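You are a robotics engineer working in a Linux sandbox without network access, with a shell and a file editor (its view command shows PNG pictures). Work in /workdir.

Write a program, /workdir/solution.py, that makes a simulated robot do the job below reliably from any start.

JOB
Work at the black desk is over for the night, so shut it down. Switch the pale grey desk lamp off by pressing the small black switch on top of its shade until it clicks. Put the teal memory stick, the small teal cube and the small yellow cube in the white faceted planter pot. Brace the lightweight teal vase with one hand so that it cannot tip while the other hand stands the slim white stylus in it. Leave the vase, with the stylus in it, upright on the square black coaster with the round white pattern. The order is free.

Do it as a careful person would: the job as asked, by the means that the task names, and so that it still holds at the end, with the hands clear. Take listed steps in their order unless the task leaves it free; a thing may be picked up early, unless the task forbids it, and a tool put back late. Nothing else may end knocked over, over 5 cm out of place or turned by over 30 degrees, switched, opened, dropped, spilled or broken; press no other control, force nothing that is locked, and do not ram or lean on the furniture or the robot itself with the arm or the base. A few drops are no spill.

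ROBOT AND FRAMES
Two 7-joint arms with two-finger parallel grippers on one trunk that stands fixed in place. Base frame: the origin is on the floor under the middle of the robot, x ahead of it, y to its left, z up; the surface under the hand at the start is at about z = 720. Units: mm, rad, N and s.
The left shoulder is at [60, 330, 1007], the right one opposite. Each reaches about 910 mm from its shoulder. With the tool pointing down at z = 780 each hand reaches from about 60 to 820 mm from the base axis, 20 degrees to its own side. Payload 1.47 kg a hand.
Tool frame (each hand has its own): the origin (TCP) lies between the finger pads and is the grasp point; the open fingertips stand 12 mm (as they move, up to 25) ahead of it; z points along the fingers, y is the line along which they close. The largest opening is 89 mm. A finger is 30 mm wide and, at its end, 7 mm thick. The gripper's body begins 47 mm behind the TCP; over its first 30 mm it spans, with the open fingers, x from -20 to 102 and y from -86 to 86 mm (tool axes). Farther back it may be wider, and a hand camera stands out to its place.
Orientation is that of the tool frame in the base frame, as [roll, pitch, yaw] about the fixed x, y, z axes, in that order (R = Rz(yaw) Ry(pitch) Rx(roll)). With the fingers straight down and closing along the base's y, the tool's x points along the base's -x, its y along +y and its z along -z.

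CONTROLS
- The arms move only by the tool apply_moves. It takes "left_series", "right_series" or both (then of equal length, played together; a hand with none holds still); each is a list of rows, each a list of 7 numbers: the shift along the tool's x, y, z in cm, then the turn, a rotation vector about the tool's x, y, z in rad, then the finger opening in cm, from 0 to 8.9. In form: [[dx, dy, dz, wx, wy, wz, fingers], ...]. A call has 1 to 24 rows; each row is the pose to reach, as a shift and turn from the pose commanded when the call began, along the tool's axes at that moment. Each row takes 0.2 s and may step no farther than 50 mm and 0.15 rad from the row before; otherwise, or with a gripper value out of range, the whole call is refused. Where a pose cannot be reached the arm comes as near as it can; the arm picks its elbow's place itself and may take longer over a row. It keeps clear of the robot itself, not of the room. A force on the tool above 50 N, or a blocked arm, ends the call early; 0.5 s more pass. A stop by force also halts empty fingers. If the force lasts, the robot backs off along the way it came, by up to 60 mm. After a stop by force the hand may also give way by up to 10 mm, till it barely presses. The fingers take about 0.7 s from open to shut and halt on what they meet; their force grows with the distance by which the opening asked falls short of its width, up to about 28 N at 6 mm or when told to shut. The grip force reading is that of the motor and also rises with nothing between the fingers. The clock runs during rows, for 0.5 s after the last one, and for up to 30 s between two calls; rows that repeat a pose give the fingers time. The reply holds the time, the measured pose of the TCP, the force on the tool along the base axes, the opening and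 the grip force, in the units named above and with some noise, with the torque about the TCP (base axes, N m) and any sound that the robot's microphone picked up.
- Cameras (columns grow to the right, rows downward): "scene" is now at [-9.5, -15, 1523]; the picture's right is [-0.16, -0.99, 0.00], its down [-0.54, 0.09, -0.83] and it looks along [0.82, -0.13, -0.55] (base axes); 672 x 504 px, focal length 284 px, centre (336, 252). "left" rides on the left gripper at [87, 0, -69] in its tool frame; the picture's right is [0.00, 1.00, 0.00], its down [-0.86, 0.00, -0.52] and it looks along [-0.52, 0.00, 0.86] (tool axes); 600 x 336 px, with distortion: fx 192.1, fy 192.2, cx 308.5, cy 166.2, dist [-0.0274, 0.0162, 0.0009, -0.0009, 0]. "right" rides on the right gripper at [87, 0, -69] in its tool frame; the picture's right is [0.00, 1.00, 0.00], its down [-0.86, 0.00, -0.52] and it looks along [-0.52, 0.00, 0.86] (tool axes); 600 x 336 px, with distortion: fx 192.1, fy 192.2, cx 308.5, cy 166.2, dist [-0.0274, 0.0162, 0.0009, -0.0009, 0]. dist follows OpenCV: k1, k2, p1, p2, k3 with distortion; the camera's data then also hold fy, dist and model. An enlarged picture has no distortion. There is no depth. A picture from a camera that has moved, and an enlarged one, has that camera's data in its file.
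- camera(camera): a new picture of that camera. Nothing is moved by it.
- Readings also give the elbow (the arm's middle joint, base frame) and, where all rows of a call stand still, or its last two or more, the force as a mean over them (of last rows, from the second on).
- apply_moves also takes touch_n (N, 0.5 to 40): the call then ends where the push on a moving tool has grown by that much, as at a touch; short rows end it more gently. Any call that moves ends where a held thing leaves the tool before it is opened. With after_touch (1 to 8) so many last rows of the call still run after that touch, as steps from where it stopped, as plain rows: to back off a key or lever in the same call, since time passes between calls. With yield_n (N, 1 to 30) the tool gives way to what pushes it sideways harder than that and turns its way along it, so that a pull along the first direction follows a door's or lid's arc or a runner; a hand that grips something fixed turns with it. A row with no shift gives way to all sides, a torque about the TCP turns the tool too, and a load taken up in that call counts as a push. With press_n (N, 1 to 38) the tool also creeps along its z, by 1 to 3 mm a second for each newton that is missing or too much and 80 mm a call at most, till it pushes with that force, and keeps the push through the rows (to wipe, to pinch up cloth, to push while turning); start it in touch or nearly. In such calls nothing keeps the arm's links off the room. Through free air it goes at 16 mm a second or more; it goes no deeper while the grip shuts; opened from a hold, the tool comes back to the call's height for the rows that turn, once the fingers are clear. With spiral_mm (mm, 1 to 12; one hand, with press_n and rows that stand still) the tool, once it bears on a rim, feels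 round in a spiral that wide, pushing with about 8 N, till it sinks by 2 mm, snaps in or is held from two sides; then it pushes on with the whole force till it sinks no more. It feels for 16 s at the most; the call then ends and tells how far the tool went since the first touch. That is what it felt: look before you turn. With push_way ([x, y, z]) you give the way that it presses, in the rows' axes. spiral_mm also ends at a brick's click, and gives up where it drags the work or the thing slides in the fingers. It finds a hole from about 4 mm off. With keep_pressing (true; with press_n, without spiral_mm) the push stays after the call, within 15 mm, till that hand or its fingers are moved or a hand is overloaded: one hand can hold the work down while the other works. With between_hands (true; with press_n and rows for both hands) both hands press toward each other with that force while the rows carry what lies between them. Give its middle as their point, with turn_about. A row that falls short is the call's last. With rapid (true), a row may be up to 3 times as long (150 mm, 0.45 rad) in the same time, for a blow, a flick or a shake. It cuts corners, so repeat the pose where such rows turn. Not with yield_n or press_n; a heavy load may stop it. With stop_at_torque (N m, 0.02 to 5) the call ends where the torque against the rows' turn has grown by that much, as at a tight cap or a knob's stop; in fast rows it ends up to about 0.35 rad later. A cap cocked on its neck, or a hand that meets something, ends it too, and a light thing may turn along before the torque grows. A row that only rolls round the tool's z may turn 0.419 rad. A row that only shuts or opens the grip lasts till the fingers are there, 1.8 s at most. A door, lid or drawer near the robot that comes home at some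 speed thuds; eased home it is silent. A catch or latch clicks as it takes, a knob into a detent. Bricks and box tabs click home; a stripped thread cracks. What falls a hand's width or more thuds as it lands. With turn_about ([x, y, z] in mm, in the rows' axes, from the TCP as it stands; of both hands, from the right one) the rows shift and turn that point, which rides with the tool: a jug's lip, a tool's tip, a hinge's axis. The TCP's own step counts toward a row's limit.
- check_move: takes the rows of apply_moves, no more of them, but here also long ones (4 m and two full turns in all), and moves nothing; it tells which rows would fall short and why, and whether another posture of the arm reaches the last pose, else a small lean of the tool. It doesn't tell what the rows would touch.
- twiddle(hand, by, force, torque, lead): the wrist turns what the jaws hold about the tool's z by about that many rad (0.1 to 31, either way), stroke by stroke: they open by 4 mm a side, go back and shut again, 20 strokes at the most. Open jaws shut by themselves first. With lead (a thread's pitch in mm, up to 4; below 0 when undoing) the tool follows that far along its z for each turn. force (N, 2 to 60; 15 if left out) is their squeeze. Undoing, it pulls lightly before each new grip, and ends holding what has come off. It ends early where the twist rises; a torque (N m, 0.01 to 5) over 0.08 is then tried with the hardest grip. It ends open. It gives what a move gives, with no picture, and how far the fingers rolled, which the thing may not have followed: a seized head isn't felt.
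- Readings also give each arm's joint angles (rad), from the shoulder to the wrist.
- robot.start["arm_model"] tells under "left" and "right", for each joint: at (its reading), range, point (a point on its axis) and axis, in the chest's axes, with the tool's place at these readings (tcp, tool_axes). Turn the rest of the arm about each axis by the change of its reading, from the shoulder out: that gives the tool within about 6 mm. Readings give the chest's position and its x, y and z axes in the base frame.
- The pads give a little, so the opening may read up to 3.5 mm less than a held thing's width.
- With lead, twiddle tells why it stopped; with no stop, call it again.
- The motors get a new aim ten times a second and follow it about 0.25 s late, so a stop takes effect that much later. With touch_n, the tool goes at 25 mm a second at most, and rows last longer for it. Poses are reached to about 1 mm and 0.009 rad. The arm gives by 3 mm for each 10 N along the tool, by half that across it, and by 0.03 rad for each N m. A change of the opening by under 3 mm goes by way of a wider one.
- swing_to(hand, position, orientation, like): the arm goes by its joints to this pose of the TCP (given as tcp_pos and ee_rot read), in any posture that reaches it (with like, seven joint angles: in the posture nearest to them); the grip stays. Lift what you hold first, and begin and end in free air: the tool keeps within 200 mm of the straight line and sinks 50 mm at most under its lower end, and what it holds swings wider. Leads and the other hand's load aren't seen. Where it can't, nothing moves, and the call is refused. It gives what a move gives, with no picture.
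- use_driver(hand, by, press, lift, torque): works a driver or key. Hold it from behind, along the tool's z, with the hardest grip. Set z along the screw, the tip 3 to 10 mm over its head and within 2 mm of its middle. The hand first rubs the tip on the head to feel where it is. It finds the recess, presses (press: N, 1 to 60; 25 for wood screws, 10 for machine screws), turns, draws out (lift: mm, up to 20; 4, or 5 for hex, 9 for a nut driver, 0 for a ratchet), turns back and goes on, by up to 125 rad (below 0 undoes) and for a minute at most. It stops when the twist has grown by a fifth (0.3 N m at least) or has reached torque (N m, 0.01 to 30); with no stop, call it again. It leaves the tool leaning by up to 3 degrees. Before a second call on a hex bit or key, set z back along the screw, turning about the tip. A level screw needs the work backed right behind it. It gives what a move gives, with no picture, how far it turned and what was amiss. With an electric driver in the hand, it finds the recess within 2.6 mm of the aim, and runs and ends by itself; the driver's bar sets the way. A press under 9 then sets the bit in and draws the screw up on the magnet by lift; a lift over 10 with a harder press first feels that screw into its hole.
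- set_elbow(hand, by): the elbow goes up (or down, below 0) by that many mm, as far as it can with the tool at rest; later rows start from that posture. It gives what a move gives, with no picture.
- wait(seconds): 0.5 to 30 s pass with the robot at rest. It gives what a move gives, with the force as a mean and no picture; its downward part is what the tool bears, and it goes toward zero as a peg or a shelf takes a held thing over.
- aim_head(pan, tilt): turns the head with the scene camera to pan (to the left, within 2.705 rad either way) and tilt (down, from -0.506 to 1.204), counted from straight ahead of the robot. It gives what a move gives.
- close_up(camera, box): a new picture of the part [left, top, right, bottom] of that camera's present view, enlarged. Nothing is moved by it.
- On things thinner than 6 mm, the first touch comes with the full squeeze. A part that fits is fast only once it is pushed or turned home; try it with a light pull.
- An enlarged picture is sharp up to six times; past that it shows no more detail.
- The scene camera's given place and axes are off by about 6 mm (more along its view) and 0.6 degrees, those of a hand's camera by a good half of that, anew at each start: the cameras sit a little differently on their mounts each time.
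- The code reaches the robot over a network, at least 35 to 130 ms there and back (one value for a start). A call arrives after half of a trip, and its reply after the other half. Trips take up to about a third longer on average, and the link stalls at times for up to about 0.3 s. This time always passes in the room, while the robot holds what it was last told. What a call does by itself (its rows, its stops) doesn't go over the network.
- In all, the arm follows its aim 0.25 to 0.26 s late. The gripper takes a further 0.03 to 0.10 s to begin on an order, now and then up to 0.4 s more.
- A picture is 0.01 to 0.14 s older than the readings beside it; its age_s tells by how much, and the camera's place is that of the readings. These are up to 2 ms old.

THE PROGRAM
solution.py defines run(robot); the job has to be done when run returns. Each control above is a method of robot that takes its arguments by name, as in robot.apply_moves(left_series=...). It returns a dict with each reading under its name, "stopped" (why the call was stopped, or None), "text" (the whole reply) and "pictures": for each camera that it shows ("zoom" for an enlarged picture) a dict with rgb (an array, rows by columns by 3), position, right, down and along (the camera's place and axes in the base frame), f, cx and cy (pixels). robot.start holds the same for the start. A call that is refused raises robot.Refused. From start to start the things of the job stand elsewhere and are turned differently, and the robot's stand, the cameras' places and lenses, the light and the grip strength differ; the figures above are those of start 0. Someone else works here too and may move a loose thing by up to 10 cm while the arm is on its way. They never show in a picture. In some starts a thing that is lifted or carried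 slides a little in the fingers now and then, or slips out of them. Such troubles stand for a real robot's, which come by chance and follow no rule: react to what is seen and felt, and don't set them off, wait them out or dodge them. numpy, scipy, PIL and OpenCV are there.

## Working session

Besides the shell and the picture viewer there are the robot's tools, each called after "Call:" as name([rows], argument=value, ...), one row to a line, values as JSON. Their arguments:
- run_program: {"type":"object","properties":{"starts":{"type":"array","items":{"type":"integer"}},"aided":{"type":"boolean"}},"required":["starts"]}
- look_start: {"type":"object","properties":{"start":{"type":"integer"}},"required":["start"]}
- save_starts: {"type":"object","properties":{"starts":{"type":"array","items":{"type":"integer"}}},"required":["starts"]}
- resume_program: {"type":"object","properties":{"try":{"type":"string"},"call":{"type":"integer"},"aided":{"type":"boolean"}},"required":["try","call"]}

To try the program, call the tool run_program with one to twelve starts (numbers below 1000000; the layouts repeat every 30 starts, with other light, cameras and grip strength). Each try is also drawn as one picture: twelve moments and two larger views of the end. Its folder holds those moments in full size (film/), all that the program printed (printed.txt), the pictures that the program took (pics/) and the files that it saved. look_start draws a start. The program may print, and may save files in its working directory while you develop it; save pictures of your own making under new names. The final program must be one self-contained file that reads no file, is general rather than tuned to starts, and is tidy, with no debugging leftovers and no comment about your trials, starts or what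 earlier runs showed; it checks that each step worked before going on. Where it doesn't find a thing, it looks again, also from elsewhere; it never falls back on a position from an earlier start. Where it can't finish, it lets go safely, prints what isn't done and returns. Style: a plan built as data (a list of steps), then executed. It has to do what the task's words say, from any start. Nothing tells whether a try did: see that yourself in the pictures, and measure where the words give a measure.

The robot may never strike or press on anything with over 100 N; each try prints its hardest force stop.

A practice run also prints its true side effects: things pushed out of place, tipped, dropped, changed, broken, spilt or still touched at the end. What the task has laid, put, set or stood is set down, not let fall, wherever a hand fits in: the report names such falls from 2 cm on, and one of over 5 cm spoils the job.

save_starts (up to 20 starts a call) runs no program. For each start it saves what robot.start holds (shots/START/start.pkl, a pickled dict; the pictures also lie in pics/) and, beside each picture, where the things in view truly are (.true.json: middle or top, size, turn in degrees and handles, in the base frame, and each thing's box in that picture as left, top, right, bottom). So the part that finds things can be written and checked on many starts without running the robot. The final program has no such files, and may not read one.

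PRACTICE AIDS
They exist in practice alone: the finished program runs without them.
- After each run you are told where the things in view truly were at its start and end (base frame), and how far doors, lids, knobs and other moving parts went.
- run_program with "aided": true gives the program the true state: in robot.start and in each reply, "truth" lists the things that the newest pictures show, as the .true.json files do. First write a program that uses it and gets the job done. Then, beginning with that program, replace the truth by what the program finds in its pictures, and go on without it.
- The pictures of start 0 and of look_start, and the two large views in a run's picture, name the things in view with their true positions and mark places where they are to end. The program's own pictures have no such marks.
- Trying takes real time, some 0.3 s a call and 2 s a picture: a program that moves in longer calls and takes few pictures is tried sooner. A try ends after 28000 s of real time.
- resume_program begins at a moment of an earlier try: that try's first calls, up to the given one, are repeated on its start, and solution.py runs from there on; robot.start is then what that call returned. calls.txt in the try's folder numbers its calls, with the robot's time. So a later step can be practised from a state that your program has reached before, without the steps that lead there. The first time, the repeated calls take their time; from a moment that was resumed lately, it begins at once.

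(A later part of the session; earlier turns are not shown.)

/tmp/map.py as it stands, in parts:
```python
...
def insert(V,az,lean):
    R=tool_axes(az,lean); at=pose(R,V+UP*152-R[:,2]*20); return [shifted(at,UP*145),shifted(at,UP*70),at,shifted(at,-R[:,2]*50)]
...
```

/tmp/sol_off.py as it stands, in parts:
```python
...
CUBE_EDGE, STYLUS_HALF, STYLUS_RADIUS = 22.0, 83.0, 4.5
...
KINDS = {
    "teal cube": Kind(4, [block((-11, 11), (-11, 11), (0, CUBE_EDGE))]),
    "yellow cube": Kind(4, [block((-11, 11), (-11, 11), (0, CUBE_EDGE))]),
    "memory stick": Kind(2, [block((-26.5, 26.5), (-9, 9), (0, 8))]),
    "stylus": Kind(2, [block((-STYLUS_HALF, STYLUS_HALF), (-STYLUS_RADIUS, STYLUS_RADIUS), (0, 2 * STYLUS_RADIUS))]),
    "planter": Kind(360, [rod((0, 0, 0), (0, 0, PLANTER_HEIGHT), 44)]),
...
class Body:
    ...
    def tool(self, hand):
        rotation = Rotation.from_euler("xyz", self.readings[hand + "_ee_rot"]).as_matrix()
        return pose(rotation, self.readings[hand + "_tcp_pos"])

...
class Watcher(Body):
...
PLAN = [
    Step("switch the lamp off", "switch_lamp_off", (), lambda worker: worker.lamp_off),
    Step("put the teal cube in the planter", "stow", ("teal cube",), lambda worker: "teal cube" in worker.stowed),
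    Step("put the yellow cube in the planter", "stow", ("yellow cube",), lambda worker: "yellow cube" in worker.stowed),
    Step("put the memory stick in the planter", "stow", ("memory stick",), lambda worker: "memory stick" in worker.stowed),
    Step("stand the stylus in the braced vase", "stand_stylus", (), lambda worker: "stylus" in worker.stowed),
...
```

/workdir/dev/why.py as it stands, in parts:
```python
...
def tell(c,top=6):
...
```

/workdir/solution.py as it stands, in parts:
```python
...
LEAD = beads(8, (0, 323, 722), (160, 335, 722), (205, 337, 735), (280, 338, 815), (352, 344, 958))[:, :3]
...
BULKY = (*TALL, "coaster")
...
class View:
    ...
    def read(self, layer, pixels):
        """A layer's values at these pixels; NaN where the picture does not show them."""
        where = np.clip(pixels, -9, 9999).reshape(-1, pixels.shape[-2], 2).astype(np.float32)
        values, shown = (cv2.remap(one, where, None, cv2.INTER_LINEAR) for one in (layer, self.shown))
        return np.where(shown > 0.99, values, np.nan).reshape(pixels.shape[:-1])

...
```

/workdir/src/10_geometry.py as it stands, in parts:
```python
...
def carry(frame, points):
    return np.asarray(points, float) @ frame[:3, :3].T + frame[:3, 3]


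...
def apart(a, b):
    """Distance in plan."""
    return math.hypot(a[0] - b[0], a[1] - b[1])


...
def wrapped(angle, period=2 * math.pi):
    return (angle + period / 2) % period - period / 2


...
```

```bash
cd /workdir && sed -n 300,600p src/60_skills.py; cat src/70_plan.py
```

```text
            raise NoRoom(f"there is no free place for the {name}")
        order = np.argsort(costs)[:120]
        tools = [places[k].frame @ np.linalg.inv(frame) for k in order]
        ways = [[shifted(tool, 45 * UP), shifted(tool, 2 * UP), backed(tool, 60)] for tool in tools]
        k = self.reach("right", ways, np.array(costs)[order], self.space("right", self.width("right") + 14))
        self.move("right", shifted(tools[k], 25 * UP), pace=15)
        self.feel_to("right", shifted(tools[k], -3 * UP))
        self.things[name] = places[order[k]]
        self.let_go("right", 12)
        self.move("right", backed(self.tool("right"), 60), pace=15)

    def planter_ways(self, planter):
        """The held thing's ways into the planter: from a look at it, over the mouth, down as far as fingers go."""
        hold, ways, costs = self.held["right"], [], []
        middle = carry(hold.frame, KINDS[hold.name].solids[0].middle)
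        held_lean = math.asin(hold.frame[0, 2])
        for facing, lean in itertools.product(FACINGS, np.radians([0, -7, 7, -14, 14, -22, 22])):
            axes, depth = tool_axes(facing, lean), 45 - 30 * abs(lean)
            inside = pose(axes, planter.foot + UP * (PLANTER_HEIGHT - 6) - axes @ (middle[0], 0, tip_reach(20)))
            over = backed(inside, 28 + 25 * abs(lean))
            ways.append([shifted(over, 14 * UP - 30 * heading(facing)), over, backed(inside, 6 - depth)])
            costs.append(6 * abs(lean) + 2 * abs(lean - held_lean))
        return ways, costs

    def stow(self, name):
        """Puts a small thing in the planter."""
        self.need(name, "planter", "vase")
        self.fetch(name)
        space = lambda: self.space("right", self.width("right") + 8, without=["planter"])
        for offset in (0, 6, -6):
            view, over, deep = self.approach("right", "planter", self.planter_ways, space)
            shift = offset * over[:3, 0]
            self.move("right", shifted(over, shift), pace=15)
            self.feel_to("right", shifted(deep, shift), pace=2.8)
            top = carry(self.tool("right") @ self.held["right"].frame, 2 * KINDS[name].solids[0].middle)
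            if top[2] < DESK_Z + PLANTER_HEIGHT + 2:
                break
            self.move("right", over, pace=10)
        else:
            raise Setback(f"the {name} does not go into the planter")
        self.let_go("right", 7)
        self.move("right", shifted(over, shift), backed(over, 8), view, pace=12)
        self.stowed.add(name)
        if not self.seen_in_planter(name):
            raise Setback(f"the {name} is not to be seen in the planter")

    # ---- the vase

    def vase_paths(self, start, goal):
        """The best few paths for the vase's foot, low over the desk and round whatever is there, with their costs."""
        bends = carry(self.desk_frame, [(x, y, DESK_Z) for x in range(45, 400, 35) for y in range(45, 440, 35)])
        bends = np.vstack([(start + goal) / 2, bends])
        legs = np.stack([np.linalg.norm(bends - end, axis=1) for end in (start, goal)]) + 1e-6
        shares, first = np.linspace(0, 1, 17)[:, None, None], (legs[0] / legs.sum(0))[:, None]
        tracks = np.swapaxes(start + (bends - start) * np.minimum(shares / first, 1)
                             + (goal - bends) * np.maximum((shares - first) / (1 - first), 0), 0, 1)
        heights = np.repeat([CARRY_HEIGHT, 35, 80], len(tracks))
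        paths = np.tile(tracks, (3, 1, 1)) + heights[:, None, None] * UP
        balls = paths[:, 1:-1, None] + VASE_BALLS[:, :3]
        gaps = np.minimum(gap_to(self.obstacles(without=["vase"]), balls), self.gap_to_lead(balls) + 4) - VASE_BALLS[:, 3]
        gaps = gaps.min(2)
        costs = (tightness(np.maximum(gaps + 10, 0)).mean(1) + np.maximum(-gaps.min(1), 0) / 2 + heights / 18
                 + np.tile(legs.sum(0), 3) / 200)
        chosen = []
        for k in np.argsort(costs)[:60]:
            if all(np.abs(paths[k] - paths[other]).max() > 30 for other in chosen):
                chosen.append(k)
        return [(costs[k], paths[k, ::2]) for k in chosen[:3]]

    def vase_space(self):
        return self.space("right", WIDE_OPEN, without=["vase"])

    def carry_ways(self, vase, goal):
        """Whole ways to take the vase, carry it upright to the goal and leave it there."""
        grips, ends = list(itertools.product(FACINGS, np.radians((54, 66, 80)))), []
        for foot in (vase.foot, goal):
            ways = [way_to_vase(grasp(foot + UP * CARRY_GRIP, facing, lean, 3)) for facing, lean in grips]
            ends.append(best_of_each(self.vase_space().rank(self.joints("right"), ways)))
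        pairs = [(a.cost + b.cost + 0.6 * abs(turn), grips[a.index], turn) for a, b in itertools.product(*ends)
                 for turn in [wrapped(grips[b.index][0] - grips[a.index][0])] if grips[a.index][1] == grips[b.index][1]]
        pairs = sorted(pairs, key=lambda pair: pair[0])[:40]
        ways, costs = [], []
        for (cost, path), (_, (facing, lean), turn) in itertools.product(self.vase_paths(vase.foot, goal), pairs):
            facings = facing + turn * np.r_[0, np.linspace(0, 1, len(path)), 1]
            tools = [grasp(foot + UP * CARRY_GRIP, f, lean, 3) for foot, f in zip([vase.foot, *path, goal], facings)]
            ways.append([*way_to_vase(tools[0]), *tools[1:-1], *way_to_vase(tools[-1])[::-1]])
            costs.append(cost + 0.3 * abs(turn) + 1.0 * (lean < radians(60)))
        if not ways:
            raise NoRoom("the right arm has no room to carry the vase")
        return ways, costs

    def carry_vase(self, goal, onto=None):
        """Carries the vase with the right hand to the goal, which is looked at on the way if it is a thing."""
        _, high, tool, *path, down, _, _ = self.approach(
            "right", "vase", lambda vase: self.carry_ways(vase, goal), self.vase_space, WIDE_OPEN)
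        self.move("right", backed(high, 45), high, pace=14)
        self.move("right", tool, pace=6)
        self.take("right", "vase", 72, 87)
        foot = self.held["right"].frame[:3, 3]
        self.bear_vase(path[:1], pace=8)
        if onto:
            far = max(sum(apart(carry(step, foot), goal) > 105 for step in path), 1)
            self.bear_vase(path[1:far])
            self.things["vase"] = Thing("vase", carry(self.tool("right"), foot))
            self.glance("right", onto)
            path, seen = path[far - 1:], self.things[onto].foot
            if apart(seen, goal) > 20:
                raise Setback(f"the {onto} is not where it was")
            goal = at_height(seen, goal[2])
        miss = at_height(goal - carry(down, foot), 0)
        self.bear_vase([shifted(step, miss * (k + 1) / len(path)) for k, step in enumerate(path)])
        self.set_vase_down(shifted(down, miss))

    def bear_vase(self, steps, pace=22.0):
        """Moves with the vase in hand, and makes sure on the way that it has not sunk in the fingers."""
        for k in range(0, len(steps), 3):
            self.move("right", *steps[k:k + 3], pace=pace)
            if self.width("right") < 76:
                raise Setback("the vase slides in the fingers")

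    def set_vase_down(self, tool):
        """Lowers the vase at this tool pose till it stands, lets go and draws back."""
        self.feel_to("right", shifted(tool, -6 * UP), pace=2.0)
        foot = (self.tool("right") @ self.held["right"].frame)[:3, 3]
        self.things["vase"] = Thing("vase", at_height(foot, DESK_Z))
        self.let_go("right", WIDE_OPEN)
        clear, high, _ = way_to_vase(self.tool("right"))
        self.glide("right", high, clear, pace=10)

    def put_vase_aside(self):
        """Sets the vase down on the nearest free piece of desk that the hand can go straight to."""
        tool = self.tool("right")
        foot = at_height((tool @ self.held["right"].frame)[:3, 3], DESK_Z)
        spots = foot + np.array([r * heading(a) for r in (0, 15, 30, 50, 75, 100) for a in FACINGS[::2]])
        room = gap_to(self.obstacles(without=["vase"]), spots)
        inside = carry(np.linalg.inv(self.desk_frame), spots)[:, :2].min(1)
        ways = np.array([[tool, shifted(tool, (spot - foot) / 2), shifted(tool, spot - foot)] for spot in spots])
        gap, _, _ = self.vase_space().rate(np.tile(self.joints("right"), (len(ways), 1)), ways)
        k = np.argmin(np.linalg.norm(spots - foot, axis=1) + 5 * np.maximum(45 - np.minimum(room, inside), 0)
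                      + 10 * np.maximum(4 - gap, 0))
        self.glide("right", ways[k, -1], pace=15)
        self.set_vase_down(at_level(ways[k, -1], DESK_Z + CARRY_GRIP))

    def put_vase_on_coaster(self):
        self.need("vase", "coaster")
        self.carry_vase(at_height(self.things["coaster"].foot, DESK_Z + COASTER_HEIGHT), onto="coaster")
        self.take_stock()
        self.need("vase", "coaster")
        if not self.vase_on_coaster():
            raise Setback("the vase does not stand on the middle of the coaster")

    def vase_on_coaster(self):
        return {"vase", "coaster"} <= set(self.things) and apart(self.things["vase"].foot, self.things["coaster"].foot) < 18

    # ---- the stylus

    def brace_ways(self, foot):
        tools = [grasp(foot + UP * BRACE_GRIP, facing, lean, 3)
                 for facing in np.radians(np.arange(-120, 20, 20)) for lean in np.radians([78, 88])]
        return [[backed(tool, 75), tool] for tool in tools]

    def standing_ways(self, foot, lean, tip):
        """Ways to lower a stylus, whose tip is at `tip` in the tool frame, from over the vase to its floor."""
        ways = []
        for facing in FACINGS:
            axes = tool_axes(facing, lean)
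            down = pose(axes, foot + 3 * UP - axes @ tip)
            ways.append([shifted(down, UP * (VASE_HEIGHT + 25)), shifted(down, UP * 70), backed(down, 30), down])
        return ways

    def standing_space(self, left_at=None):
        space = self.space("right", 30.0, without=["vase", "stylus"], other_at=left_at)
        space.load = None
        return space

    def teams(self, feet, costs, lean, tip):
        """Ways for the left hand to brace the vase at one of the places while the right lowers the stylus.

        Gives them best first, one for each way of the right hand; the left camera sees how the stylus hangs."""
        ways = {"left": np.array([self.brace_ways(foot) for foot in feet]),
                "right": np.array([self.standing_ways(foot, lean, tip) for foot in feet])}
        spaces = {"left": self.space("left", WIDE_OPEN, ["vase", "stylus"], [self.arms["right"].home]),
                  "right": self.standing_space([self.arms["left"].home])}
        options = [best_of_each(spaces[hand].rank(self.joints(hand), np.concatenate(ways[hand])), self.joints(hand))
                   for hand in ("left", "right")]
        pairs, teams = [], {}
        for left, right in itertools.product(*options):
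            (place, i), (right_place, j) = divmod(left.index, ways["left"].shape[1]), divmod(right.index, len(FACINGS))
            way = ways["right"][right_place, j]
            if place == right_place and abs(way[0, :3, 1] @ ways["left"][place, i, 0, :3, 2]) > 0.55:
                pairs.append((Team(costs[place] + left.cost + right.cost, feet[place], left, way), right))
        for team, right in sorted(pairs, key=lambda pair: pair[0].cost)[:200]:
            gap = ball_gaps(*self.arms["left"].balls(team.left.postures[[0, 1, 1, 1]], WIDE_OPEN),
                            *self.arms["right"].balls(right.postures, 30.0)).min()
            team = team._replace(cost=team.cost + tightness(gap))
            if gap > LEAST_GAP and (right.index not in teams or team.cost < teams[right.index].cost):
                teams[right.index] = team
        if not teams:
            raise NoRoom("the hands have no room to work together at the vase")
        return sorted(teams.values(), key=lambda team: team.cost)

    def bring_vase_to_hand(self):
        """Moves the vase, unless both hands can work well where it stands and it leaves room to take the stylus."""
        here, pinch = self.things["vase"].foot, PINCHES["stylus"]
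        feet = np.vstack([here, self.free_spots(62, without=["vase"])])
        costs = np.array([3.0 * (apart(foot, here) > 0) + apart(foot, here) / 300 for foot in feet])
        beyond_lead = (feet - self.lead[0]) @ self.desk_frame[:3, 1] > 0
        costs += 4.0 * beyond_lead * (costs > 0)
        picks = best_of_each(self.pinch_space(pinch, ["vase"]).rank(
            self.joints("right"), *self.pinch_ways(self.things["stylus"], pinch)))
        if picks:
            middles, radii = self.arms["right"].balls(np.array([pick.postures[2] for pick in picks]), TRAVEL_OPENING)
            for k, foot in enumerate(feet):
                gaps = (gap_to(Thing("vase", foot).solids(), middles) - radii).min(1)
                costs[k] += min(np.min([pick.cost - picks[0].cost for pick in picks] + tightness(gaps - 8)), 8)
        lean = radians(pinch.leans[0])
        tip = tool_axes(0, lean).T @ (-STYLUS_HALF - pinch.asides[0], 0, 0) + (0, 0, tip_reach(pinch.width))
        teams = self.teams(feet, costs, math.pi / 2 + lean, tip)
        for foot in list(dict.fromkeys(tuple(team.foot) for team in teams))[:4]:
            if apart(foot, here) == 0:
                return
            with contextlib.suppress(NoRoom):
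                return self.carry_vase(np.array(foot))
        raise NoRoom("the vase cannot be brought to where both hands reach it")

    def hold_stylus_over_vase(self, lean, tip):
        """Brings the stylus over the vase in a posture that leaves the left hand room; gives the way down."""
        for team in self.teams([self.things["vase"].foot], [0.0], lean, tip)[:4]:
            with contextlib.suppress(NoRoom):
                self.reach("right", [team.way], work=self.standing_space(team.left.postures))
                return team.way
        raise NoRoom("the right arm cannot bring the stylus over the vase")

    def brace_vase(self, way):
        """Takes hold of the vase with the left hand, clear of the right arm on its way down."""
        postures = self.standing_space().rate(self.joints("right")[None], np.array([way]))[2][0]

        def plan(vase):
            ways = self.brace_ways(vase.foot)
            return ways, [20 * max(0.55 - abs(way[0, :3, 1] @ start[:3, 2]), 0) for start, _ in ways]

        _, brace = self.approach("left", "vase", plan, lambda: self.space("left", WIDE_OPEN, ["vase"], postures), WIDE_OPEN)
        self.move("left", backed(brace, 50), brace, pace=14)
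        self.take("left", "vase", 50, 82)

    def stand_stylus(self):
        """Stands the stylus in the vase with the right hand while the left braces the vase."""
        self.need("stylus", "vase")
        self.bring_vase_to_hand()
        self.fetch("stylus")
        frame = self.held["right"].frame
        down = frame[:3, 0] * -np.sign(frame[0, 0])
        tip, lean = carry(frame, STYLUS_RADIUS * UP) + STYLUS_HALF * down, math.acos(down[2])
        way = self.hold_stylus_over_vase(lean, tip)
        self.brace_vase(way)
        if apart(self.things["vase"].foot, carry(way[0], tip)) > 22:
            ways = self.standing_ways(self.things["vase"].foot, lean, tip)
            costs = [20 * max(0.55 - abs(way[0][:3, 1] @ self.tool("left")[:3, 2]), 0) for way in ways]
            self.reach("right", ways, costs, self.standing_space())
        self.lower_stylus(tip, down)
        self.let_go("right", 20)
        self.stowed.add("stylus")
        self.glide("right", backed(self.tool("right"), 45), pace=12)
        self.let_go("left", WIDE_OPEN)
        self.glide("left", backed(self.tool("left"), 75), pace=15)
        if not self.seen_in_vase("left"):
            raise Setback("the stylus is not to be seen in the vase")
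        self.park_left()

    def lower_stylus(self, tip, down):
        """Aims the stylus at the vase's mouth by the left camera, and lowers it to the vase's floor."""
        offsets = itertools.cycle((0, 6, -6))
        for _ in range(6):
            self.check_hold("right")
            mouth, tip, down = self.sight_stylus(tip, down)
            tool = self.tool("right")
            over = shifted(tool, mouth + 14 * UP - carry(tool, tip))
            if apart(carry(tool, tip), mouth) > 12:
                self.move("right", shifted(over, 12 * UP), pace=8)
                continue
            over = shifted(over, next(offsets) * at_height(self.tool("left")[:3, 2], 0))
            self.move("right", over, pace=8)
            if not self.feel_to("right", shifted(over, -34 * UP), pace=3.0):
                break
            self.move("right", shifted(over, 12 * UP), pace=8)
        else:
            raise Setback("the stylus does not find the vase's mouth")
        floor = shifted(over, -UP * (VASE_HEIGHT + 14))
        if not self.feel_to("right", shifted(floor, 14 * UP), pace=5.0):
            self.feel_to("right", shifted(floor, -5 * UP), pace=1.5)


# ---------------------------------------------------------------- the plan

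# Each step: its words, the skill and what it is given, and how to tell that the step is done.
Step = namedtuple("Step", "words skill arguments done")
PLAN = [
    Step("switch the lamp off", "switch_lamp_off", (), lambda worker: worker.lamp_off),
    Step("put the teal cube in the planter", "stow", ("teal cube",), lambda worker: "teal cube" in worker.stowed),
    Step("put the yellow cube in the planter", "stow", ("yellow cube",), lambda worker: "yellow cube" in worker.stowed),
    Step("put the memory stick in the planter", "stow", ("memory stick",), lambda worker: "memory stick" in worker.stowed),
    Step("stand the stylus in the braced vase", "stand_stylus", (), lambda worker: "stylus" in worker.stowed),
    Step("leave the vase on the coaster", "put_vase_on_coaster", (), Worker.vase_on_coaster),
    Step("take the hands clear and look the desk over", "take_stock", (), lambda worker: worker.at_rest),
]
GOES_AT_A_STEP = 3
# The plan is gone through up to three times; each time the hand may push the hanging lead farther aside (mm).
LEAD_GIVE_BY_ROUND = (20.0, 35.0, 55.0)


def attempt(action, *arguments):
    """Runs the action, and tells whether it went through."""
    try:
        action(*arguments)
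    except Setback as setback:
        print(f"Setback: {setback}.")
        return False
    return True


def regain_footing(worker):
    """Brings the robot to a safe rest with empty hands; tells whether that worked."""
    return any(attempt(worker.recover) for _ in range(3))


def carry_out(worker, step):
    for _ in range(GOES_AT_A_STEP):
        if step.done(worker):
            return
        if not attempt(getattr(worker, step.skill), *step.arguments):
            regain_footing(worker)


def run(robot):
    worker = Worker(robot)
    if attempt(worker.find_desk):
        for worker.lead_give in LEAD_GIVE_BY_ROUND:
            for step in PLAN:
                carry_out(worker, step)
            if all(step.done(worker) for step in PLAN):
                break
    left_over = [step.words for step in PLAN if not step.done(worker)]
    print("Not done: " + "; ".join(left_over) + "." if left_over else "The desk is shut down.")
```

```bash
cd /workdir && cat dev/p_log.py dev/p_truth.py dev/fake.py dev/offline.py dev/why.py dev/sub.py
```

```text
# ---- logging (practice only)
import time as _time, json as _json
_call0=Body.call
def _call(self,name,**k):
    t=_time.time(); think=t-getattr(self,'_t',t)
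    try: r=_call0(self,name,**k)
    except Setback as e:
        print('   !',e); raise
    self.n=getattr(self,'n',0)+1; self._t=_time.time()
    h=k.get('hand') or ('left' if 'left_series' in k else 'right')
    std=('time','left_','right_','chest','head pan',"right joints allow","left joints allow","stopped in")
    extra=[l[:100] for l in r['text'].split('\n') if l and not l.startswith(std)]
    if name in('swing_to','apply_moves','wait','set_elbow'):
        print(f"  [{self.n}] t={r.get('time')} ({think:.0f}+{_time.time()-t:.0f}s) {name[:5]} {h[0]}{len(k.get(h+'_series',[]))} {np.round(r[h+'_tcp_pos'],1).tolist()} F={r.get(h+'_mean force',r[h+'_ft_force'])} w={r[h+'_opening']} q={np.round(r[h+'_joint angles'],1).tolist()}", (r['stopped'] or '')[:110], extra or '')
    else:
        self.pic=getattr(self,'pic',0)+bool(r.get('pictures'))
        print(f"  [{self.n}] {name} {k.get('camera','')} pic {self.pic}")
    seen={}
    for t in r.get('truth',[]):
        if t['name'] in ('memory stick','printed planter','printed vase','stylus','coaster','test cube'):
            key=t['name']+('2' if t['name'] in seen else ''); seen[key]=t['centre']
    was=getattr(self,'_was',{})
    if 'test cube2' not in seen: seen.pop('test cube',None)
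    held=[x.name for x in getattr(self,'held',{}).values() if x]
    for key,c in seen.items():
        if key in was and math.dist(c,was[key])>2.5 and not any(n.split()[-1] in key for n in held): print('      MOVED',key,was[key],'->',c)
    self._was={**was,**seen}
    return r
Body.call=_call
def _note(self,*what):
    keep={kk:(v.tolist() if hasattr(v,'tolist') else v) for kk,v in self.readings.items() if kk not in('pictures','arm_model','text')}
    keep.update(what=what,pic=getattr(self,'pic',0),desk=self.desk_frame.tolist(),cubes=getattr(self,'_cubes',None),stowed=sorted(self.stowed),
        things={n:[*t.foot,t.yaw] for n,t in self.things.items()},held={h:x and [x.name,x.frame.tolist()] for h,x in self.held.items()})
    open('state.jsonl','a').write(_json.dumps(keep)+'\n')
Body.note=_note
for _n in ('switch_lamp_off','stow','pick','carry_vase','stand_stylus','lower_stylus','park','put_aside','put_vase_aside','recover','brace_vase'):
    if hasattr(Worker,_n):
        def _w(self,*a,_f=getattr(Worker,_n),_n=_n,**k):
            print('==',_n,*[np.round(x) if isinstance(x,np.ndarray) and x.ndim==1 else x if isinstance(x,str) else '' for x in a]); return _f(self,*a,**k)
        setattr(Worker,_n,_w)

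# ---- truth-backed sight (practice only)
import sys as _sys
_TN={'memory stick':'memory stick','printed planter':'planter','printed vase':'vase','stylus':'stylus','coaster':'coaster'}
def _truth(self):
    out={}; cubes=[t for t in self.readings.get('truth',[]) if t['name']=='test cube']
    for t in self.readings.get('truth',[]):
        if t['name'] in _TN: out[_TN[t['name']]]=t
    if not hasattr(self,'_cubes'):
        v=self.head; y=[]
        for t in cubes:
            u,w=v.pixels(t['centre']).astype(int); c=v.rgb[w-5:w+6,u-5:u+6]; y.append((c[...,0]-c[...,1]).mean())
        self._cubes=['teal cube','yellow cube'] if y[0]<y[1] else ['yellow cube','teal cube']; print('cubes',self._cubes)
    if len(cubes)==2: out.update(zip(self._cubes,cubes))
    self._last={**getattr(self,'_last',{}),**out}
    return self._last
def _thing(self,name):
    t=_truth(self)[name]; return Thing(name,at_height(t['centre'],DESK_Z),radians(t['yaw']))
def _glance(self,hand,name):
    self.call('camera',camera=hand); self.note('spot',hand,name)
    for n in ('vase','planter',name):
        if n in self.things and not (self.held['right'] and self.held['right'].name==n): self.things[n]=_thing(self,n)
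    return self.things[name]
def _survey(self):
    pts=carry(self.desk_frame,np.vstack([WORK_AREA,WORK_AREA+UP*60]))
    self.call('close_up',camera='scene',box=self.head.box(pts)); self.note('survey')
    T=_truth(self); self.things={}
    for n in KINDS:
        if n in T:
            home={'stylus':'vase'}.get(n,'planter')
            if n in PINCHES and apart(T[n]['centre'],T[home]['centre'])<35: self.stowed.add(n)
            else: self.things[n]=_thing(self,n); self.stowed.discard(n)
def _desk(self):
    T={t['name']:t for t in self.readings['truth']}; _truth(self)
    if 'masking tape roll' in T:
        t=T['masking tape roll']; R=about(UP,radians(t['yaw']+90)); self.desk_frame=pose(R,t['centre']-R@[525,-615,1080])@pose(np.eye(3),[280,-395,0])
    else: self.desk_frame=pose(np.eye(3),[280,-595,0])
    self.move_desk(self.desk_frame); self.lead=self.lead+self.desk_frame[:3,1]*1.5
    print('desk',self.desk_frame[:3,3])
def _sight_switch(self,guess):
    p=carry(self.tool('right'),(87,0,-69)); return [(p,unit(carry(self.desk_frame,SWITCH_PLACE)-p))]
def _glow(self):
    self.call('camera',camera='right'); self.note('glow'); self._g=getattr(self,'_g',1)*0.5; return self._g
def _seen_in(self,name):
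    self.call('camera',camera='right'); self.note('inplanter',name); T=_truth(self); print('    ',T[name],T['planter']['centre']); return apart(T[name]['centre'],T['planter']['centre'])<32
def _seen_vase(self,hand):
    self.call('camera',camera=hand); self.note('invase',hand); T=_truth(self); print('    ',T['stylus'],T['vase']); return apart(T['stylus']['centre'],T['vase']['centre'])<20
def _sight_stylus(self,tip,down):
    self.call('camera',camera='left'); self.note('hanging',tip.tolist(),down.tolist()); T=_truth(self)
    c=carry(np.linalg.inv(self.tool('right')),T['stylus']['centre']); c[1]=0
    grip=tip-down*(STYLUS_HALF+PINCHES['stylus'].asides[0]); d=unit(c-grip); t=c+d*STYLUS_HALF
    print('    ',T['stylus'],'tip',tip.round(1),'->',t.round(1))
    return at_height(T['vase']['centre'],DESK_Z+VASE_HEIGHT),t,d
def _slide(self):
    h=self.held['right']; c=carry(np.linalg.inv(self.tool('right')),_truth(self)[h.name]['centre']); m=carry(h.frame,KINDS[h.name].solids[0].middle)
    print('     in hand',c.round(1),'thought',m.round(1),_truth(self)[h.name]['tilt']); return (c-m)[0] if h.name=='memory stick' else 0.0
Watcher.glance=_glance; Watcher.calibrate=lambda *a:None; Watcher.survey=_survey; Watcher.find_desk=_desk; Watcher.sight_switch=_sight_switch; Watcher.align_desk=lambda s,p:None
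Watcher.lamp_glow=_glow; Watcher.seen_in_planter=_seen_in; Watcher.seen_in_vase=_seen_vase; Watcher.sight_stylus=_sight_stylus; Watcher.slide_in_hand=_slide

Watcher.scan=lambda self,hand,names:_survey(self)
"A kinematic stand-in for the robot, to try plans offline."
import os,pickle,json,numpy as np,time
from scipy.spatial.transform import Rotation
WID={'test cube':21,'memory stick':17,'stylus':8,'printed vase':83}
class Fake:
    class Refused(Exception): pass
    def __init__(s,start,S,verbose=True):
        s.start=pickle.load(open(f'/workdir/shots/{start%30}/start.pkl','rb')); s.S=S; s.v=verbose
        s.arms={h:S['Arm'](h,s.start) for h in ('left','right')}; s.t=0; s.n=0; s.hold={'left':None,'right':None}; s.hook=None; s.swings=0; s.ax={}; s.rng=np.random.default_rng(start); s.trouble=start>=30; s.moves=2; s.slips=1
        s.T=json.load(open(f'/workdir/shots/{start%30}/pics/000_scene.true.json'))['things']
        for c in ('right','left'):
            s.T+=[t for t in json.load(open(f'/workdir/shots/{start%30}/pics/000_{c}.true.json'))['things'] if t['name'] not in [u['name'] for u in s.T]]
        s.start['truth']=json.loads(json.dumps(s.T)); s.r=dict(s.start)
    def _set(s,h,q):
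        T=s.arms[h].tool_poses(q[None])[0]
        s.r[h+'_joint angles']=list(q); s.r[h+'_tcp_pos']=list(T[:3,3]); s.r[h+'_ee_rot']=list(Rotation.from_matrix(T[:3,:3]).as_euler('xyz'))
        if s.hold[h]:
            for (t,c),a in zip(s.hold[h],s.ax[h]):
                t['centre']=list(T[:3,:3]@c+T[:3,3]); a=T[:3,:3]@a; t['yaw']=np.degrees(np.arctan2(a[1],a[0]))
        if s.hook: s.hook(h,q)
    def _rep(s,**k): s.n+=1; return dict(s.r,stopped=None,text='click' if 0 else '',pictures=k.get('p',{}),time=round(s.t,1),truth=json.loads(json.dumps(s.T)))
    def swing_to(s,hand,position,orientation,like):
        d=np.abs(np.array(like)-s.r[hand+'_joint angles']).max(); s.t+=.6+d*1.2; s.swings+=1
        s._set(hand,np.array(like)); return s._rep()
    def apply_moves(s,**k):
        for h in s.arms:
            rows=k.get(h+'_series')
            if not rows: continue
            q=np.array(s.r[h+'_joint angles']);T0=s.arms[h].tool_poses(q[None])[0]; s.t+=.5+.2*len(rows); prev=np.zeros(6)
            for row in rows:
                assert np.linalg.norm(np.array(row[:3])-prev[:3])<=5 and (Rotation.from_rotvec(prev[3:]).inv()*Rotation.from_rotvec(row[3:6])).magnitude()<=.15,'row too long'; prev=np.array(row[:6])
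                T=T0@s.S['pose'](Rotation.from_rotvec(row[3:6]).as_matrix(),np.array(row[:3])*10)
                q,ok=s.arms[h].solve(q[None],T,8);q=q[0]
                if not ok[0]: print('  FALLS SHORT',h,np.round(T[:3,3]),q.round(2))
                if not s.hold[h]: s.r[h+'_opening']=row[6]*10
                elif row[6]>0: s.hold[h]=None; s.r[h+'_opening']=row[6]*10
                s._set(h,q)
            if rows[-1][6]==0 and not s.hold[h] and len(rows)==1:
                c=[(max(0,np.linalg.norm((T[:3,3]-t['centre'])[:2])-{'stylus':60,'memory stick':15}.get(t['name'],0)),i) for i,t in enumerate(s.T) if t['name'] in WID and abs(T[2,3]-t['centre'][2])<60]
                c=[(abs(d),i) for d,i in c if abs(d)<20]
                if c:
                    t=s.T[min(c)[1]]; ts=[t]+[u for u in s.T if t['name']=='printed vase' and u['name']=='stylus' and u['centre'][2]>770 and h=='right']
                    s.hold[h]=[(u,T[:3,:3].T@(u['centre']-T[:3,3])) for u in ts]; s.r[h+'_opening']=WID[t['name']]
                    if t['name']=='printed vase': s.r[h+'_opening']=83 if T[2,3]<800 else 68
                    if t['name']=='memory stick' and abs(np.cos(np.radians(t['yaw']))*T[0,1]+np.sin(np.radians(t['yaw']))*T[1,1])>.7: s.r[h+'_opening']=53
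                    s.ax[h]=[T[:3,:3].T@[np.cos(np.radians(u['yaw'])),np.sin(np.radians(u['yaw'])),0] for u in ts]
            if s.trouble and len(rows)>8:
                if s.hold[h] and s.slips and s.hold[h][0][0]['name']!='printed vase' and s.rng.random()<.12 and not 'touch_n' in k:
                    t=s.hold[h][0][0]; s.hold[h]=None; s.r[h+'_opening']=0; s.slips-=1; t['centre'][2]=724; s.shove(t,60,'slip'); return dict(s._rep(),stopped='the held thing left the tool')
                near=[t for t in s.T if t['name'] in (*WID,'coaster','printed planter') and 50<np.linalg.norm(T[:3,3]-t['centre'])<150 and s.loose(t)]
                if near and s.moves and s.rng.random()<.25 and not 'touch_n' in k: s.moves-=1; s.shove(near[s.rng.integers(len(near))],100,'move')
        return s._rep()
    def loose(s,t):
        return all(t is not u for h in s.hold.values() for u,_ in h or []) and all(u is t or np.hypot(*np.subtract(u['centre'],t['centre'])[:2])>25 for u in s.T)
    def shove(s,t,by,what):
        S=s.S; w=s.worker; name={'printed vase':'vase','printed planter':'planter','test cube':'teal cube'}.get(t['name'],t['name']); r={'vase':50,'planter':48,'coaster':60,'stylus':10}.get(name,25)
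        others=w.in_room(S['FURNITURE'].values())+[x for u in s.T if u is not t for n in [{'printed vase':'vase','printed planter':'planter','test cube':'teal cube'}.get(u['name'],u['name'])] if n in S['KINDS'] for x in S['Thing'](n,S['at_height'](u['centre'],720),np.radians(u['yaw'])).solids()]
        for _ in range(200):
            c=np.array(t['centre'])+S['heading'](s.rng.uniform(0,7))*s.rng.uniform(.4,1)*by; P=np.array([S['at_height'](c,725)+k*S['heading'](np.radians(t['yaw']))*(name=='stylus') for k in (-83,-40,0,40,83)])
            L=S['carry'](np.linalg.inv(w.desk_frame),P)
            if S['gap_to'](others,P).min()>r+8 and L[:,:2].min()>r*.7 and L[:,0].max()<430 and L[:,1].max()<500:
                print(what,name,np.round(t['centre'][:2]),np.round(c[:2])); t['centre']=list(c); return
    def camera(s,camera): return s._rep(p={camera:s.start['pictures'][camera]})
    def __getattr__(s,n):
        return lambda **k: s._rep()
def load():
    S={}; exec(compile(open(os.environ.get('SOL','/workdir/solution.py')).read(),'solution.py','exec'),S); return S
import sys,io,os,time,contextlib,traceback; sys.path.insert(0,'/workdir/dev'); os.chdir('/tmp')
from fake import *
S=load(); Body=S['Body']
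def one(s,verbose):
    S['RANDOM']=np.random.default_rng(s); f=Fake(s,S); W=[]; init=S['Watcher'].__init__
    def i2(self,r): init(self,r); W.append(self); f.worker=self
    S['Watcher'].__init__=i2; low={}; stage=['']
    def hook(h,q):
        w=W[0]; old=w.readings; w.readings={**old,**f.r}
        sp=w.space(h,max(f.r[h+'_opening'],1),without=list(w.things)+['lamp cap','vase']); sp.load=None; soft=sp.soft; sp.soft=[]
        g=sp.clearance(q[None],True)[0]; m,r=w.arms[h].balls(q[None],f.r[h+'_opening']); lead=(S['gap_to'](soft,m)-r).min(); w.readings=old
        if g<8: print('   TIGHT',h,round(g),np.round(f.r[h+'_tcp_pos']))
        low['gap']=min(low.get('gap',99),g); low['lead']=min(low.get('lead',99),lead); low['strain']=max(low.get('strain',0),sp.strain(q[None])[0])
    f.hook=hook; out=io.StringIO(); t=time.time(); res='ok'
    try:
        with contextlib.redirect_stdout(sys.stdout if verbose else out): S['run'](f)
    except Exception as e:
        res=repr(e)+' '+' '.join(x.name for x in traceback.extract_tb(e.__traceback__)[1:] if x.name!='_w')
        if verbose: traceback.print_exc()
    S['Watcher'].__init__=init; o=out.getvalue()
    print(s,res,'sim %.0f cpu %.0f calls %d swings %d'%(f.t,time.time()-t,f.n,f.swings),{k:round(float(v),1) for k,v in low.items()},'short',o.count('FALLS'),[l[14:] for l in o.split('\n') if l.startswith(('== carry','== put_'))][:-1],[l for l in o.split('\n') if l and l[0] not in ' =' and not l.startswith(('desk','cubes','The desk'))],flush=True)
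    open(f'/tmp/off{s}.txt','w').write(o)
a=sys.argv[1:]; v='-v' in a
for s in [int(x) for x in a if x!='-v']: one(s,v)
"Runs a layout offline till its first Setback and tells what limited the last rank() calls."
import sys,io,os,contextlib,traceback,collections; sys.path.insert(0,'/workdir/dev'); os.chdir('/tmp')
from fake import *
S=load(); globals().update({k:v for k,v in S.items() if not k.startswith('_')})
def explain(w,sp,q,on_desk=True):
    m,r=sp.arm.balls(q[None],sp.opening,sp.load); m=m[0]
    link=np.concatenate([sp.arm.link_of,np.full(len(HAND_BALLS),7),np.full(len(r)-len(sp.arm.link_of)-len(HAND_BALLS),8)])
    named=[('trunk',s) for s in TRUNK]+list(zip(FURNITURE,w.in_room(FURNITURE.values())))+[(n,s) for n,t in w.things.items() for s in t.solids()]
    out=[]
    for s in sp.solids:
        n=[n for n,t in named if np.allclose(t.middle,s.middle)]; g=s.distance(m)-r; g[link<2]=999; out.append((g.min(),n[0] if n else '?',link[g.argmin()]))
    g=sp.desk.distance(m)-r; g[link<2]=999; g[(link==8)&(g>-4)]=99; out.append((g.min(),'desk',link[g.argmin()]))
    l=np.minimum(link,7)
    for near,far in ((l<=2,l>=5),((l==3)|(l==4),l==7)): out.append((ball_gaps(m[None][:,near],r[near],m[None][:,far],r[far])[0],'self',-1))
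    out.append((ball_gaps(m[None][:,l>1],r[l>1],*sp.other_balls)[0],'other',-1))
    g,n,k=min(out); return round(float(g)),n,int(k)
def go(s):
    S['RANDOM']=np.random.default_rng(s); f=Fake(s,S); calls=[]; rank=Space.rank; W=[]; init=Watcher.__init__
    def i2(self,r): init(self,r); W.append(self); f.worker=self
    Watcher.__init__=i2
    def r2(self,now,ways,*a,**k):
        o=rank(self,now,ways,*a,**k); calls.append((W[0],'left' if self.arm is W[0].arms['left'] else 'right',self,np.array(ways),o)); return o
    Space.rank=r2; rec=getattr(Worker,'recover',None)
    def stop(self,*a):
        if 'Setback' in out.getvalue(): raise KeyError('stop')
    Worker.recover=stop; out=io.StringIO()
    try:
        with contextlib.redirect_stdout(out): S['run'](f)
        print(s,'ok')
    except Exception as e: print(s,repr(e),[l for l in out.getvalue().split('\n') if l and l[0] not in ' ='][2:])
    Space.rank=rank; Watcher.__init__=init; Worker.recover=rec
    return calls
def tell(c,top=6):
    w,hand,sp,ways,o=c; arm=sp.arm
    print(' ',hand,'ways',ways.shape,'options',len(o),'now',w.joints(hand).round(1),w.tool(hand)[:3,3].round(),'gap now',explain(w,w.space(hand),w.joints(hand),False))
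    for x in o[:top]: print('    opt',round(x.cost,1),x.index,x.postures[0].round(1),x.postures[-1].round(1),ways[x.index,0,:3,3].round(),'free',explain(w,w.space(hand),x.postures[0],False))
    if o: return
    idx=np.repeat(np.arange(len(ways)),30); q,ok=arm.solve(np.random.uniform(arm.low,arm.high,(len(idx),7))*.7,ways[idx,0],30); idx,q=idx[ok],q[ok]; Q=[q]; good=np.ones(len(q),bool)
    for k in range(1,ways.shape[1]): a,ok=arm.solve(Q[-1],ways[idx,k],6); good&=ok; Q.append(a)
    G=np.array([sp.clearance(q,True) for q in Q]); g=np.where(good,G.min(0),-999); seen=set()
    for j in np.argsort(-g):
        if idx[j] in seen: continue
        seen.add(idx[j]); k=G[:,j].argmin(); T=ways[idx[j],k]
        print('    way',idx[j],'step',k,explain(w,sp,Q[k][j]),T[:3,3].round(),'z',T[:3,2].round(2),Q[k][j].round(1),good[j])
        if len(seen)>=top: break
if __name__=='__main__':
    n=1
    for a in sys.argv[1:]:
        if a[0]=='-': n=int(a[1:]); continue
        for c in go(int(a))[-n:]: tell(c)
def sub(p,*pairs):
    p='/workdir/'+p; s=open(p).read()
    for a,b in zip(pairs[::2],pairs[1::2]):
        assert s.count(a)==1,(p,a,s.count(a)); s=s.replace(a,b)
    open(p,'w').write(s)
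def between(p,a,b,new):
    p='/workdir/'+p; s=open(p).read(); assert s.count(a)==1,(a,s.count(a)); i=s.index(a); j=s.index(b,i+1) if b else len(s)
    open(p,'w').write(s[:i]+new+s[j:])
```

```bash
cd /workdir && cat > dev/p_cmp.py <<'EOF'

# ---- perception against truth (practice only)
_TN={'memory stick':'memory stick','planter':'printed planter','vase':'printed vase','stylus':'stylus','coaster':'coaster','teal cube':'test cube','yellow cube':'test cube'}
def _err(self,thing):
    c=[t for t in self.readings.get('truth',[]) if t['name']==_TN[thing.name]]
    s=f"{thing.name} {thing.foot[:2].round().tolist()} {math.degrees(thing.yaw):.0f}"
    if not c: return s
    t=min(c,key=lambda t:apart(t['centre'],thing.foot)); d=(thing.foot-t['centre'])[:2]
    return s+f" err {d.round(1).tolist()} {math.degrees(wrapped(thing.yaw-radians(t['yaw']),2*math.pi/KINDS[thing.name].sides)):.0f}"+(' BAD' if np.linalg.norm(d)>14 else '')
def _wrap(name,tell):
    f=getattr(Watcher,name)
    def w(self,*a,**k):
        r=f(self,*a,**k); print('    >>',name,tell(self,r,*a)); self.note(name,*[x if isinstance(x,str) else x.tolist() for x in a if isinstance(x,(str,np.ndarray))]); return r
    setattr(Watcher,name,w)
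def _leadtxt(self): return 'lead y '+str((carry(np.linalg.inv(self.desk_frame),self.lead)[::8,1]-LEAD[::8,1]).round().tolist())
def _tr(self,*names): return [(t['name'],t['centre'],t.get('tilt')) for t in self.readings.get('truth',[]) if t['name'] in names]
_wrap('find_desk',lambda s,r:(s.desk_frame[:3,3].round(1),round(math.degrees(math.atan2(s.desk_frame[1,0],s.desk_frame[0,0])),1)))
_wrap('align_desk',lambda s,r,p:(p.round(1),s.desk_frame[:3,3].round(1),s.camera_errors['scene'].round(1),[t for t in s.readings.get('truth',[]) if 'switch' in t['name']]))
_wrap('calibrate',lambda s,r,h,v:s.camera_errors[h].round(1))
_wrap('sight_switch',lambda s,r,v:len(r))
_wrap('lamp_glow',lambda s,r:round(float(r),3))
_wrap('survey',lambda s,r:'; '.join(_err(s,t) for t in s.things.values())+f' stowed {sorted(s.stowed)} '+_leadtxt(s))
_wrap('scan',lambda s,r,*a:'; '.join(_err(s,t) for t in s.things.values()))
_wrap('glance',lambda s,r,h,n:(_err(s,r) if r else n+' NOT SEEN')+(' '+_leadtxt(s) if n not in BULKY else ''))
_wrap('seen_in_planter',lambda s,r,n:(r,_tr(s,_TN[n],'printed planter')))
_wrap('seen_in_vase',lambda s,r,h:(r,_tr(s,'stylus','printed vase')))
_wrap('sight_stylus',lambda s,r,t,d:(r[0].round(1),'tip',t.round(1),r[1].round(1),'down',d.round(2),r[2].round(2),'middle',carry(s.tool('right'),r[1]-STYLUS_HALF*r[2]).round(1),_tr(s,'stylus','printed vase')))
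_seek0=Watcher.seek
def _seek(self,view,name,*a,**k):
    r=_seek0(self,view,name,*a,**k); print(f'       seek {name} {r[0]:.2f}',end=''); return r
Watcher.seek=_seek
EOF
python3 - <<'EOF'
import sys; sys.path.insert(0,'/workdir/dev')
from sub import *
s=open('/workdir/src/10_geometry.py').read()
doc='''"""Shuts the black desk down for the night.

The lamp is switched off, the memory stick and both cubes go into the planter, the stylus is stood in the vase while
the left hand braces that, and the vase is left on the coaster. Everything is found in the pictures by fitting its
outline, and the arms are routed round a model of the furniture. PLAN, at the end, lists the steps.
Units are mm and rad; poses are 4 x 4 matrices in the base frame.
"""
'''
if not s.startswith('"""'): open('/workdir/src/10_geometry.py','w').write(doc+s)
EOF
./build.sh dev/p_log.py dev/p_truth.py && cp solution.py /tmp/sol_off.py && ./build.sh dev/p_log.py dev/p_cmp.py; python3 tab.py | head -40
(SOL=/tmp/sol_off.py nohup ./off.sh $(seq 0 29) > /tmp/off_all.txt 2>&1 &)
```

```text
1920 solution.py
1891 solution.py
0 head [-0.161, 0.585] R [327.0, -329.8, 1229.3] cam [  -9.5  -15.  1523. ] 283.8 192.1
    coaster [640, -210, 722] y-90 | roll [525, -615, 1080] y-90 | stick [425, -111, 724] y-102 | box [398, -575, 1074] y-86 | planter [654, -98, 752] y104 | vase [551, -315, 780] y-164 | stylus [407, -230, 724] y81 | cube [302, -164, 731] y-117 | cube [539, -99, 731] y-95
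1 head [-0.019, 0.67] R [327.2, -330.0, 1229.4] cam [ -11.4   -1.7 1515. ] 239.5 192.1
    coaster [590, -160, 722] y-90 | head [709, -545, 1331] y999 | laptop [603, 206, 949] y-102 | lid [708, 184, 1131] y999 | roll [475, -565, 1080] y-90 | stick [410, 7, 724] y-169 | box [348, -525, 1074] y-86 | planter [493, -87, 752] y86 | vase [405, -209, 780] y83 | stylus [296, -44, 724] y-171 | cube [273, -181, 731] y144 | cube [296, 39, 731] y56
2 head [-0.04, 0.611] R [327.0, -329.9, 1229.3] cam [  -9.2   -3.7 1520.5] 275.3 192.1
    coaster [590, -160, 722] y-90 | head [709, -545, 1331] y999 | laptop [603, 206, 949] y-102 | lid [708, 184, 1131] y999 | roll [475, -565, 1080] y-90 | stick [309, -105, 724] y67 | box [348, -525, 1074] y-86 | planter [536, -49, 752] y-96 | vase [340, -306, 780] y-172 | stylus [404, -10, 724] y-98 | cube [353, 34, 731] y85 | cube [426, -157, 731] y168
3 head [-0.134, 0.59] R [327.0, -330.1, 1229.4] cam [  -9.3  -12.6 1522.5] 290.4 192.1
    coaster [624, -224, 722] y162 | roll [525, -615, 1080] y-90 | stick [346, -4, 724] y-132 | box [398, -575, 1074] y-86 | planter [696, -102, 752] y93 | vase [497, -325, 780] y-170 | stylus [321, -220, 724] y81 | cube [379, -99, 731] y-30 | cube [438, -146, 731] y-144
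4 head [-0.258, 0.588] R [327.0, -329.9, 1229.5] cam [ -11.5  -23.9 1522.5] 257.6 192.1
    coaster [672, 3, 722] y175 | laptop [653, 256, 949] y-102 | roll [525, -515, 1080] y-90 | stick [314, -79, 724] y-63 | box [398, -475, 1074] y-86 | planter [563, -40, 752] y-78 | vase [467, -217, 780] y-17 | stylus [412, -65, 724] y92 | cube [311, 88, 731] y-170 | cube [599, 47, 731] y-21
5 head [-0.489, 0.6] R [327.0, -329.9, 1229.6] cam [ -19.7  -43.8 1521.5] 282.9 192.1
    coaster [640, -210, 722] y-90 | roll [525, -615, 1080] y-90 | stick [358, -89, 724] y39 | box [398, -575, 1074] y-86 | planter [557, -100, 752] y-37 | vase [457, -283, 780] y31 | stylus [502, -211, 724] y-180 | cube [307, -151, 731] y168 | cube [313, -211, 731] y-51
6 head [-0.365, 0.597] R [327.1, -329.9, 1229.3] cam [ -14.8  -33.4 1521.9] 281.3 192.1
    coaster [640, -110, 722] y-90 | laptop [653, 256, 949] y-102 | roll [525, -515, 1080] y-90 | stick [413, 98, 724] y-15 | box [398, -475, 1074] y-86 | planter [521, -106, 752] y-93 | vase [510, -228, 780] y136 | stylus [338, -223, 729] y-86 | cube [348, 25, 733] y105 | cube [404, -140, 731] y-13
7 head [-0.208, 0.613] R [327.2, -329.9, 1229.6] cam [ -11.2  -19.2 1520.3] 261.5 192.1
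    coaster [634, -33, 722] y170 | laptop [653, 256, 949] y-102 | roll [525, -515, 1080] y-90 | stick [348, -22, 724] y-22 | box [398, -475, 1074] y-86 | planter [489, -149, 752] y-162 | vase [392, -244, 780] y-124 | stylus [450, 32, 724] y94 | cube [293, 71, 731] y-56 | cube [355, -93, 731] y-28
8 head [-0.014, 0.621] R [327.1, -329.9, 1229.5] cam [-9.6000e+00 -1.3000e+00  1.5196e+03] 269.3 192.1
    coaster [640, -237, 722] y174 | laptop [653, 206, 949] y-102 | roll [525, -565, 1080] y-90 | stick [408, -46, 724] y-123 | box [398, -525, 1074] y-86 | planter [619, -120, 752] y96 | vase [316, -245, 780] y87 | stylus [302, -14, 724] y85 | cube [380, -141, 731] y-35 | cube [456, -210, 731] y135
9 head [-0.286, 0.606] R [327.0, -330.1, 1229.3] cam [ -12.7  -26.3 1521.1] 259.9 192.1
    coaster [594, -214, 722] y-177 | head [709, -545, 1331] y999 | laptop [603, 206, 949] y-102 | lid [708, 184, 1131] y999 | roll [475, -565, 1080] y-90 | stick [339, -50, 724] y22 | box [348, -525, 1074] y-86 | planter [453, -74, 752] y-114 | vase [437, -230, 780] y-162 | stylus [288, -224, 724] y123 | cube [265, -61, 731] y37 | cube [407, 9, 731] y-49
10 head [-0.33, 0.595] R [327.0, -329.9, 1229.2] cam [ -13.7  -30.3 1522. ] 257.9 192.1
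    coaster [640, -160, 722] y-90 | laptop [653, 206, 949] y-102 | roll [525, -565, 1080] y-90 | stick [312, 47, 724] y-84 | box [398, -525, 1074] y-86 | planter [475, -61, 752] y86 | vase [567, -289, 780] y-18 | stylus [394, -105, 724] y98 | cube [308, -133, 731] y4 | cube [350, 11, 731] y-109
11 head [-0.072, 0.602] R [327.0, -330.0, 1229.3] cam [  -9.1   -6.6 1521.3] 277.2 192.1
    coaster [640, -210, 722] y-90 | roll [525, -615, 1080] y-90 | stick [411, -137, 724] y-10 | box [398, -575, 1074] y-86 | planter [576, -93, 752] y-22 | vase [536, -319, 780] y-94 | stylus [326, -259, 724] y-131 | cube [331, -29, 731] y11 | cube [404, -33, 731] y76
12 head [-0.438, 0.572] R [327.1, -330.0, 1229.4] cam [ -16.7  -39.8 1524.1] 264.1 192.1
    coaster [640, -110, 722] y-90 | laptop [653, 256, 949] y-102 | roll [525, -515, 1080] y-90 | stick [434, -10, 724] y-24 | box [398, -475, 1074] y-86 | planter [559, -8, 752] y-92 | vase [496, -170, 780] y117 | stylus [379, -259, 724] y31 | cube [355, -55, 731] y178 | cube [436, 75, 731] y-122
13 head [-0.143, 0.627] R [327.0, -330.0, 1229.5] cam [ -10.7  -13.2 1519. ] 265.1 192.1
    coaster [523, -51, 722] y23 | button [528, -680, 1089] y999 | head [709, -495, 1331] y999 | laptop [603, 256, 949] y-102 | lid [708, 234, 1131] y999 | roll [475, -515, 1080] y-90 | stick [409, 57, 724] y135 | box [348, -475, 1074] y-86 | planter [675, 0, 752] y5 | vase [532, -245, 780] y-53 | stylus [362, -211, 724] y111 | cube [249, -50, 731] y27 | cube [340, -15, 731] y133
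14 head [-0.866, 0.628] R [327.0, -329.8, 1229.6] cam [ -42.3  -70.2 1518.9] 256.3 192.1
    coaster [640, -410, 722] y-90 | stick [405, -336, 724] y-171 | planter [578, -301, 752] y-167 | vase [471, -443, 780] y-14 | stylus [344, -490, 724] y-67 | cube [314, -96, 731] y65 | cube [432, -247, 731] y-88
15 head [-0.445, 0.602] R [327.0, -330.0, 1229.3] cam [ -17.9  -40.  1521.3] 264.6 192.1
    coaster [611, -243, 722] y86 | laptop [653, 206, 949] y-102 | roll [525, -565, 1080] y-90 | stick [366, 49, 724] y150 | box [398, -525, 1074] y-86 | planter [528, -75, 752] y-17 | vase [471, -288, 780] y21 | stylus [348, -192, 724] y-122 | cube [292, -48, 731] y-7 | cube [323, 2, 731] y-29
16 head [0.0, 0.56] R [327.0, -330.2, 1229.3] cam [  -7.5    0.  1525.2] 288.9 192.1
    coaster [640, -160, 722] y-90 | laptop [653, 206, 949] y-102 | roll [525, -565, 1080] y-90 | stick [393, -138, 724] y78 | box [398, -525, 1074] y-86 | planter [561, -48, 752] y-129 | vase [621, -274, 780] y68 | stylus [416, -295, 724] y155 | cube [461, -108, 731] y113 | cube [463, 55, 731] y120
17 head [-0.183, 0.606] R [327.0, -330.0, 1229.4] cam [ -10.5  -17.  1521. ] 280.0 192.1
    coaster [698, 8, 722] y-90 | laptop [653, 256, 949] y-102 | roll [525, -515, 1080] y-90 | stick [439, -76, 724] y-170 | box [398, -475, 1074] y-86 | planter [437, -9, 752] y-102 | vase [482, -176, 780] y-109 | stylus [339, -89, 724] y109 | cube [342, 91, 731] y-26 | cube [622, -17, 731] y-99
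18 head [-0.483, 0.653] R [326.9, -330.0, 1229.5] cam [ -21.1  -42.5 1516.6] 249.6 192.1
    coaster [553, -136, 722] y162 | head [709, -545, 1331] y999 | laptop [603, 206, 949] y-102 | lid [708, 184, 1131] y999 | roll [475, -565, 1080] y-90 | stick [282, -5, 724] y76 | box [348, -525, 1074] y-86 | planter [331, -95, 752] y90 | vase [510, -278, 780] y-78 | stylus [367, -271, 724] y-110 | cube [378, -35, 731] y-99 | cube [403, -78, 731] y5
19 head [0.103, 0.599] R [326.9, -329.9, 1229.6] cam [  -9.2    9.5 1521.7] 284.0 192.1
    coaster [643, -65, 722] y-93 | laptop [653, 256, 949] y-102 | roll [525, -515, 1080] y-90 | stick [390, 66, 724] y43 | box [398, -475, 1074] y-86 | planter [465, -21, 752] y79 | vase [516, -174, 780] y-16 | stylus [374, -63, 724] y-75 | cube [335, 86, 731] y-75 | cube [542, -24, 731] y104Exception ignored on flushing sys.stdout:
BrokenPipeError: [Errno 32] Broken pipe
```

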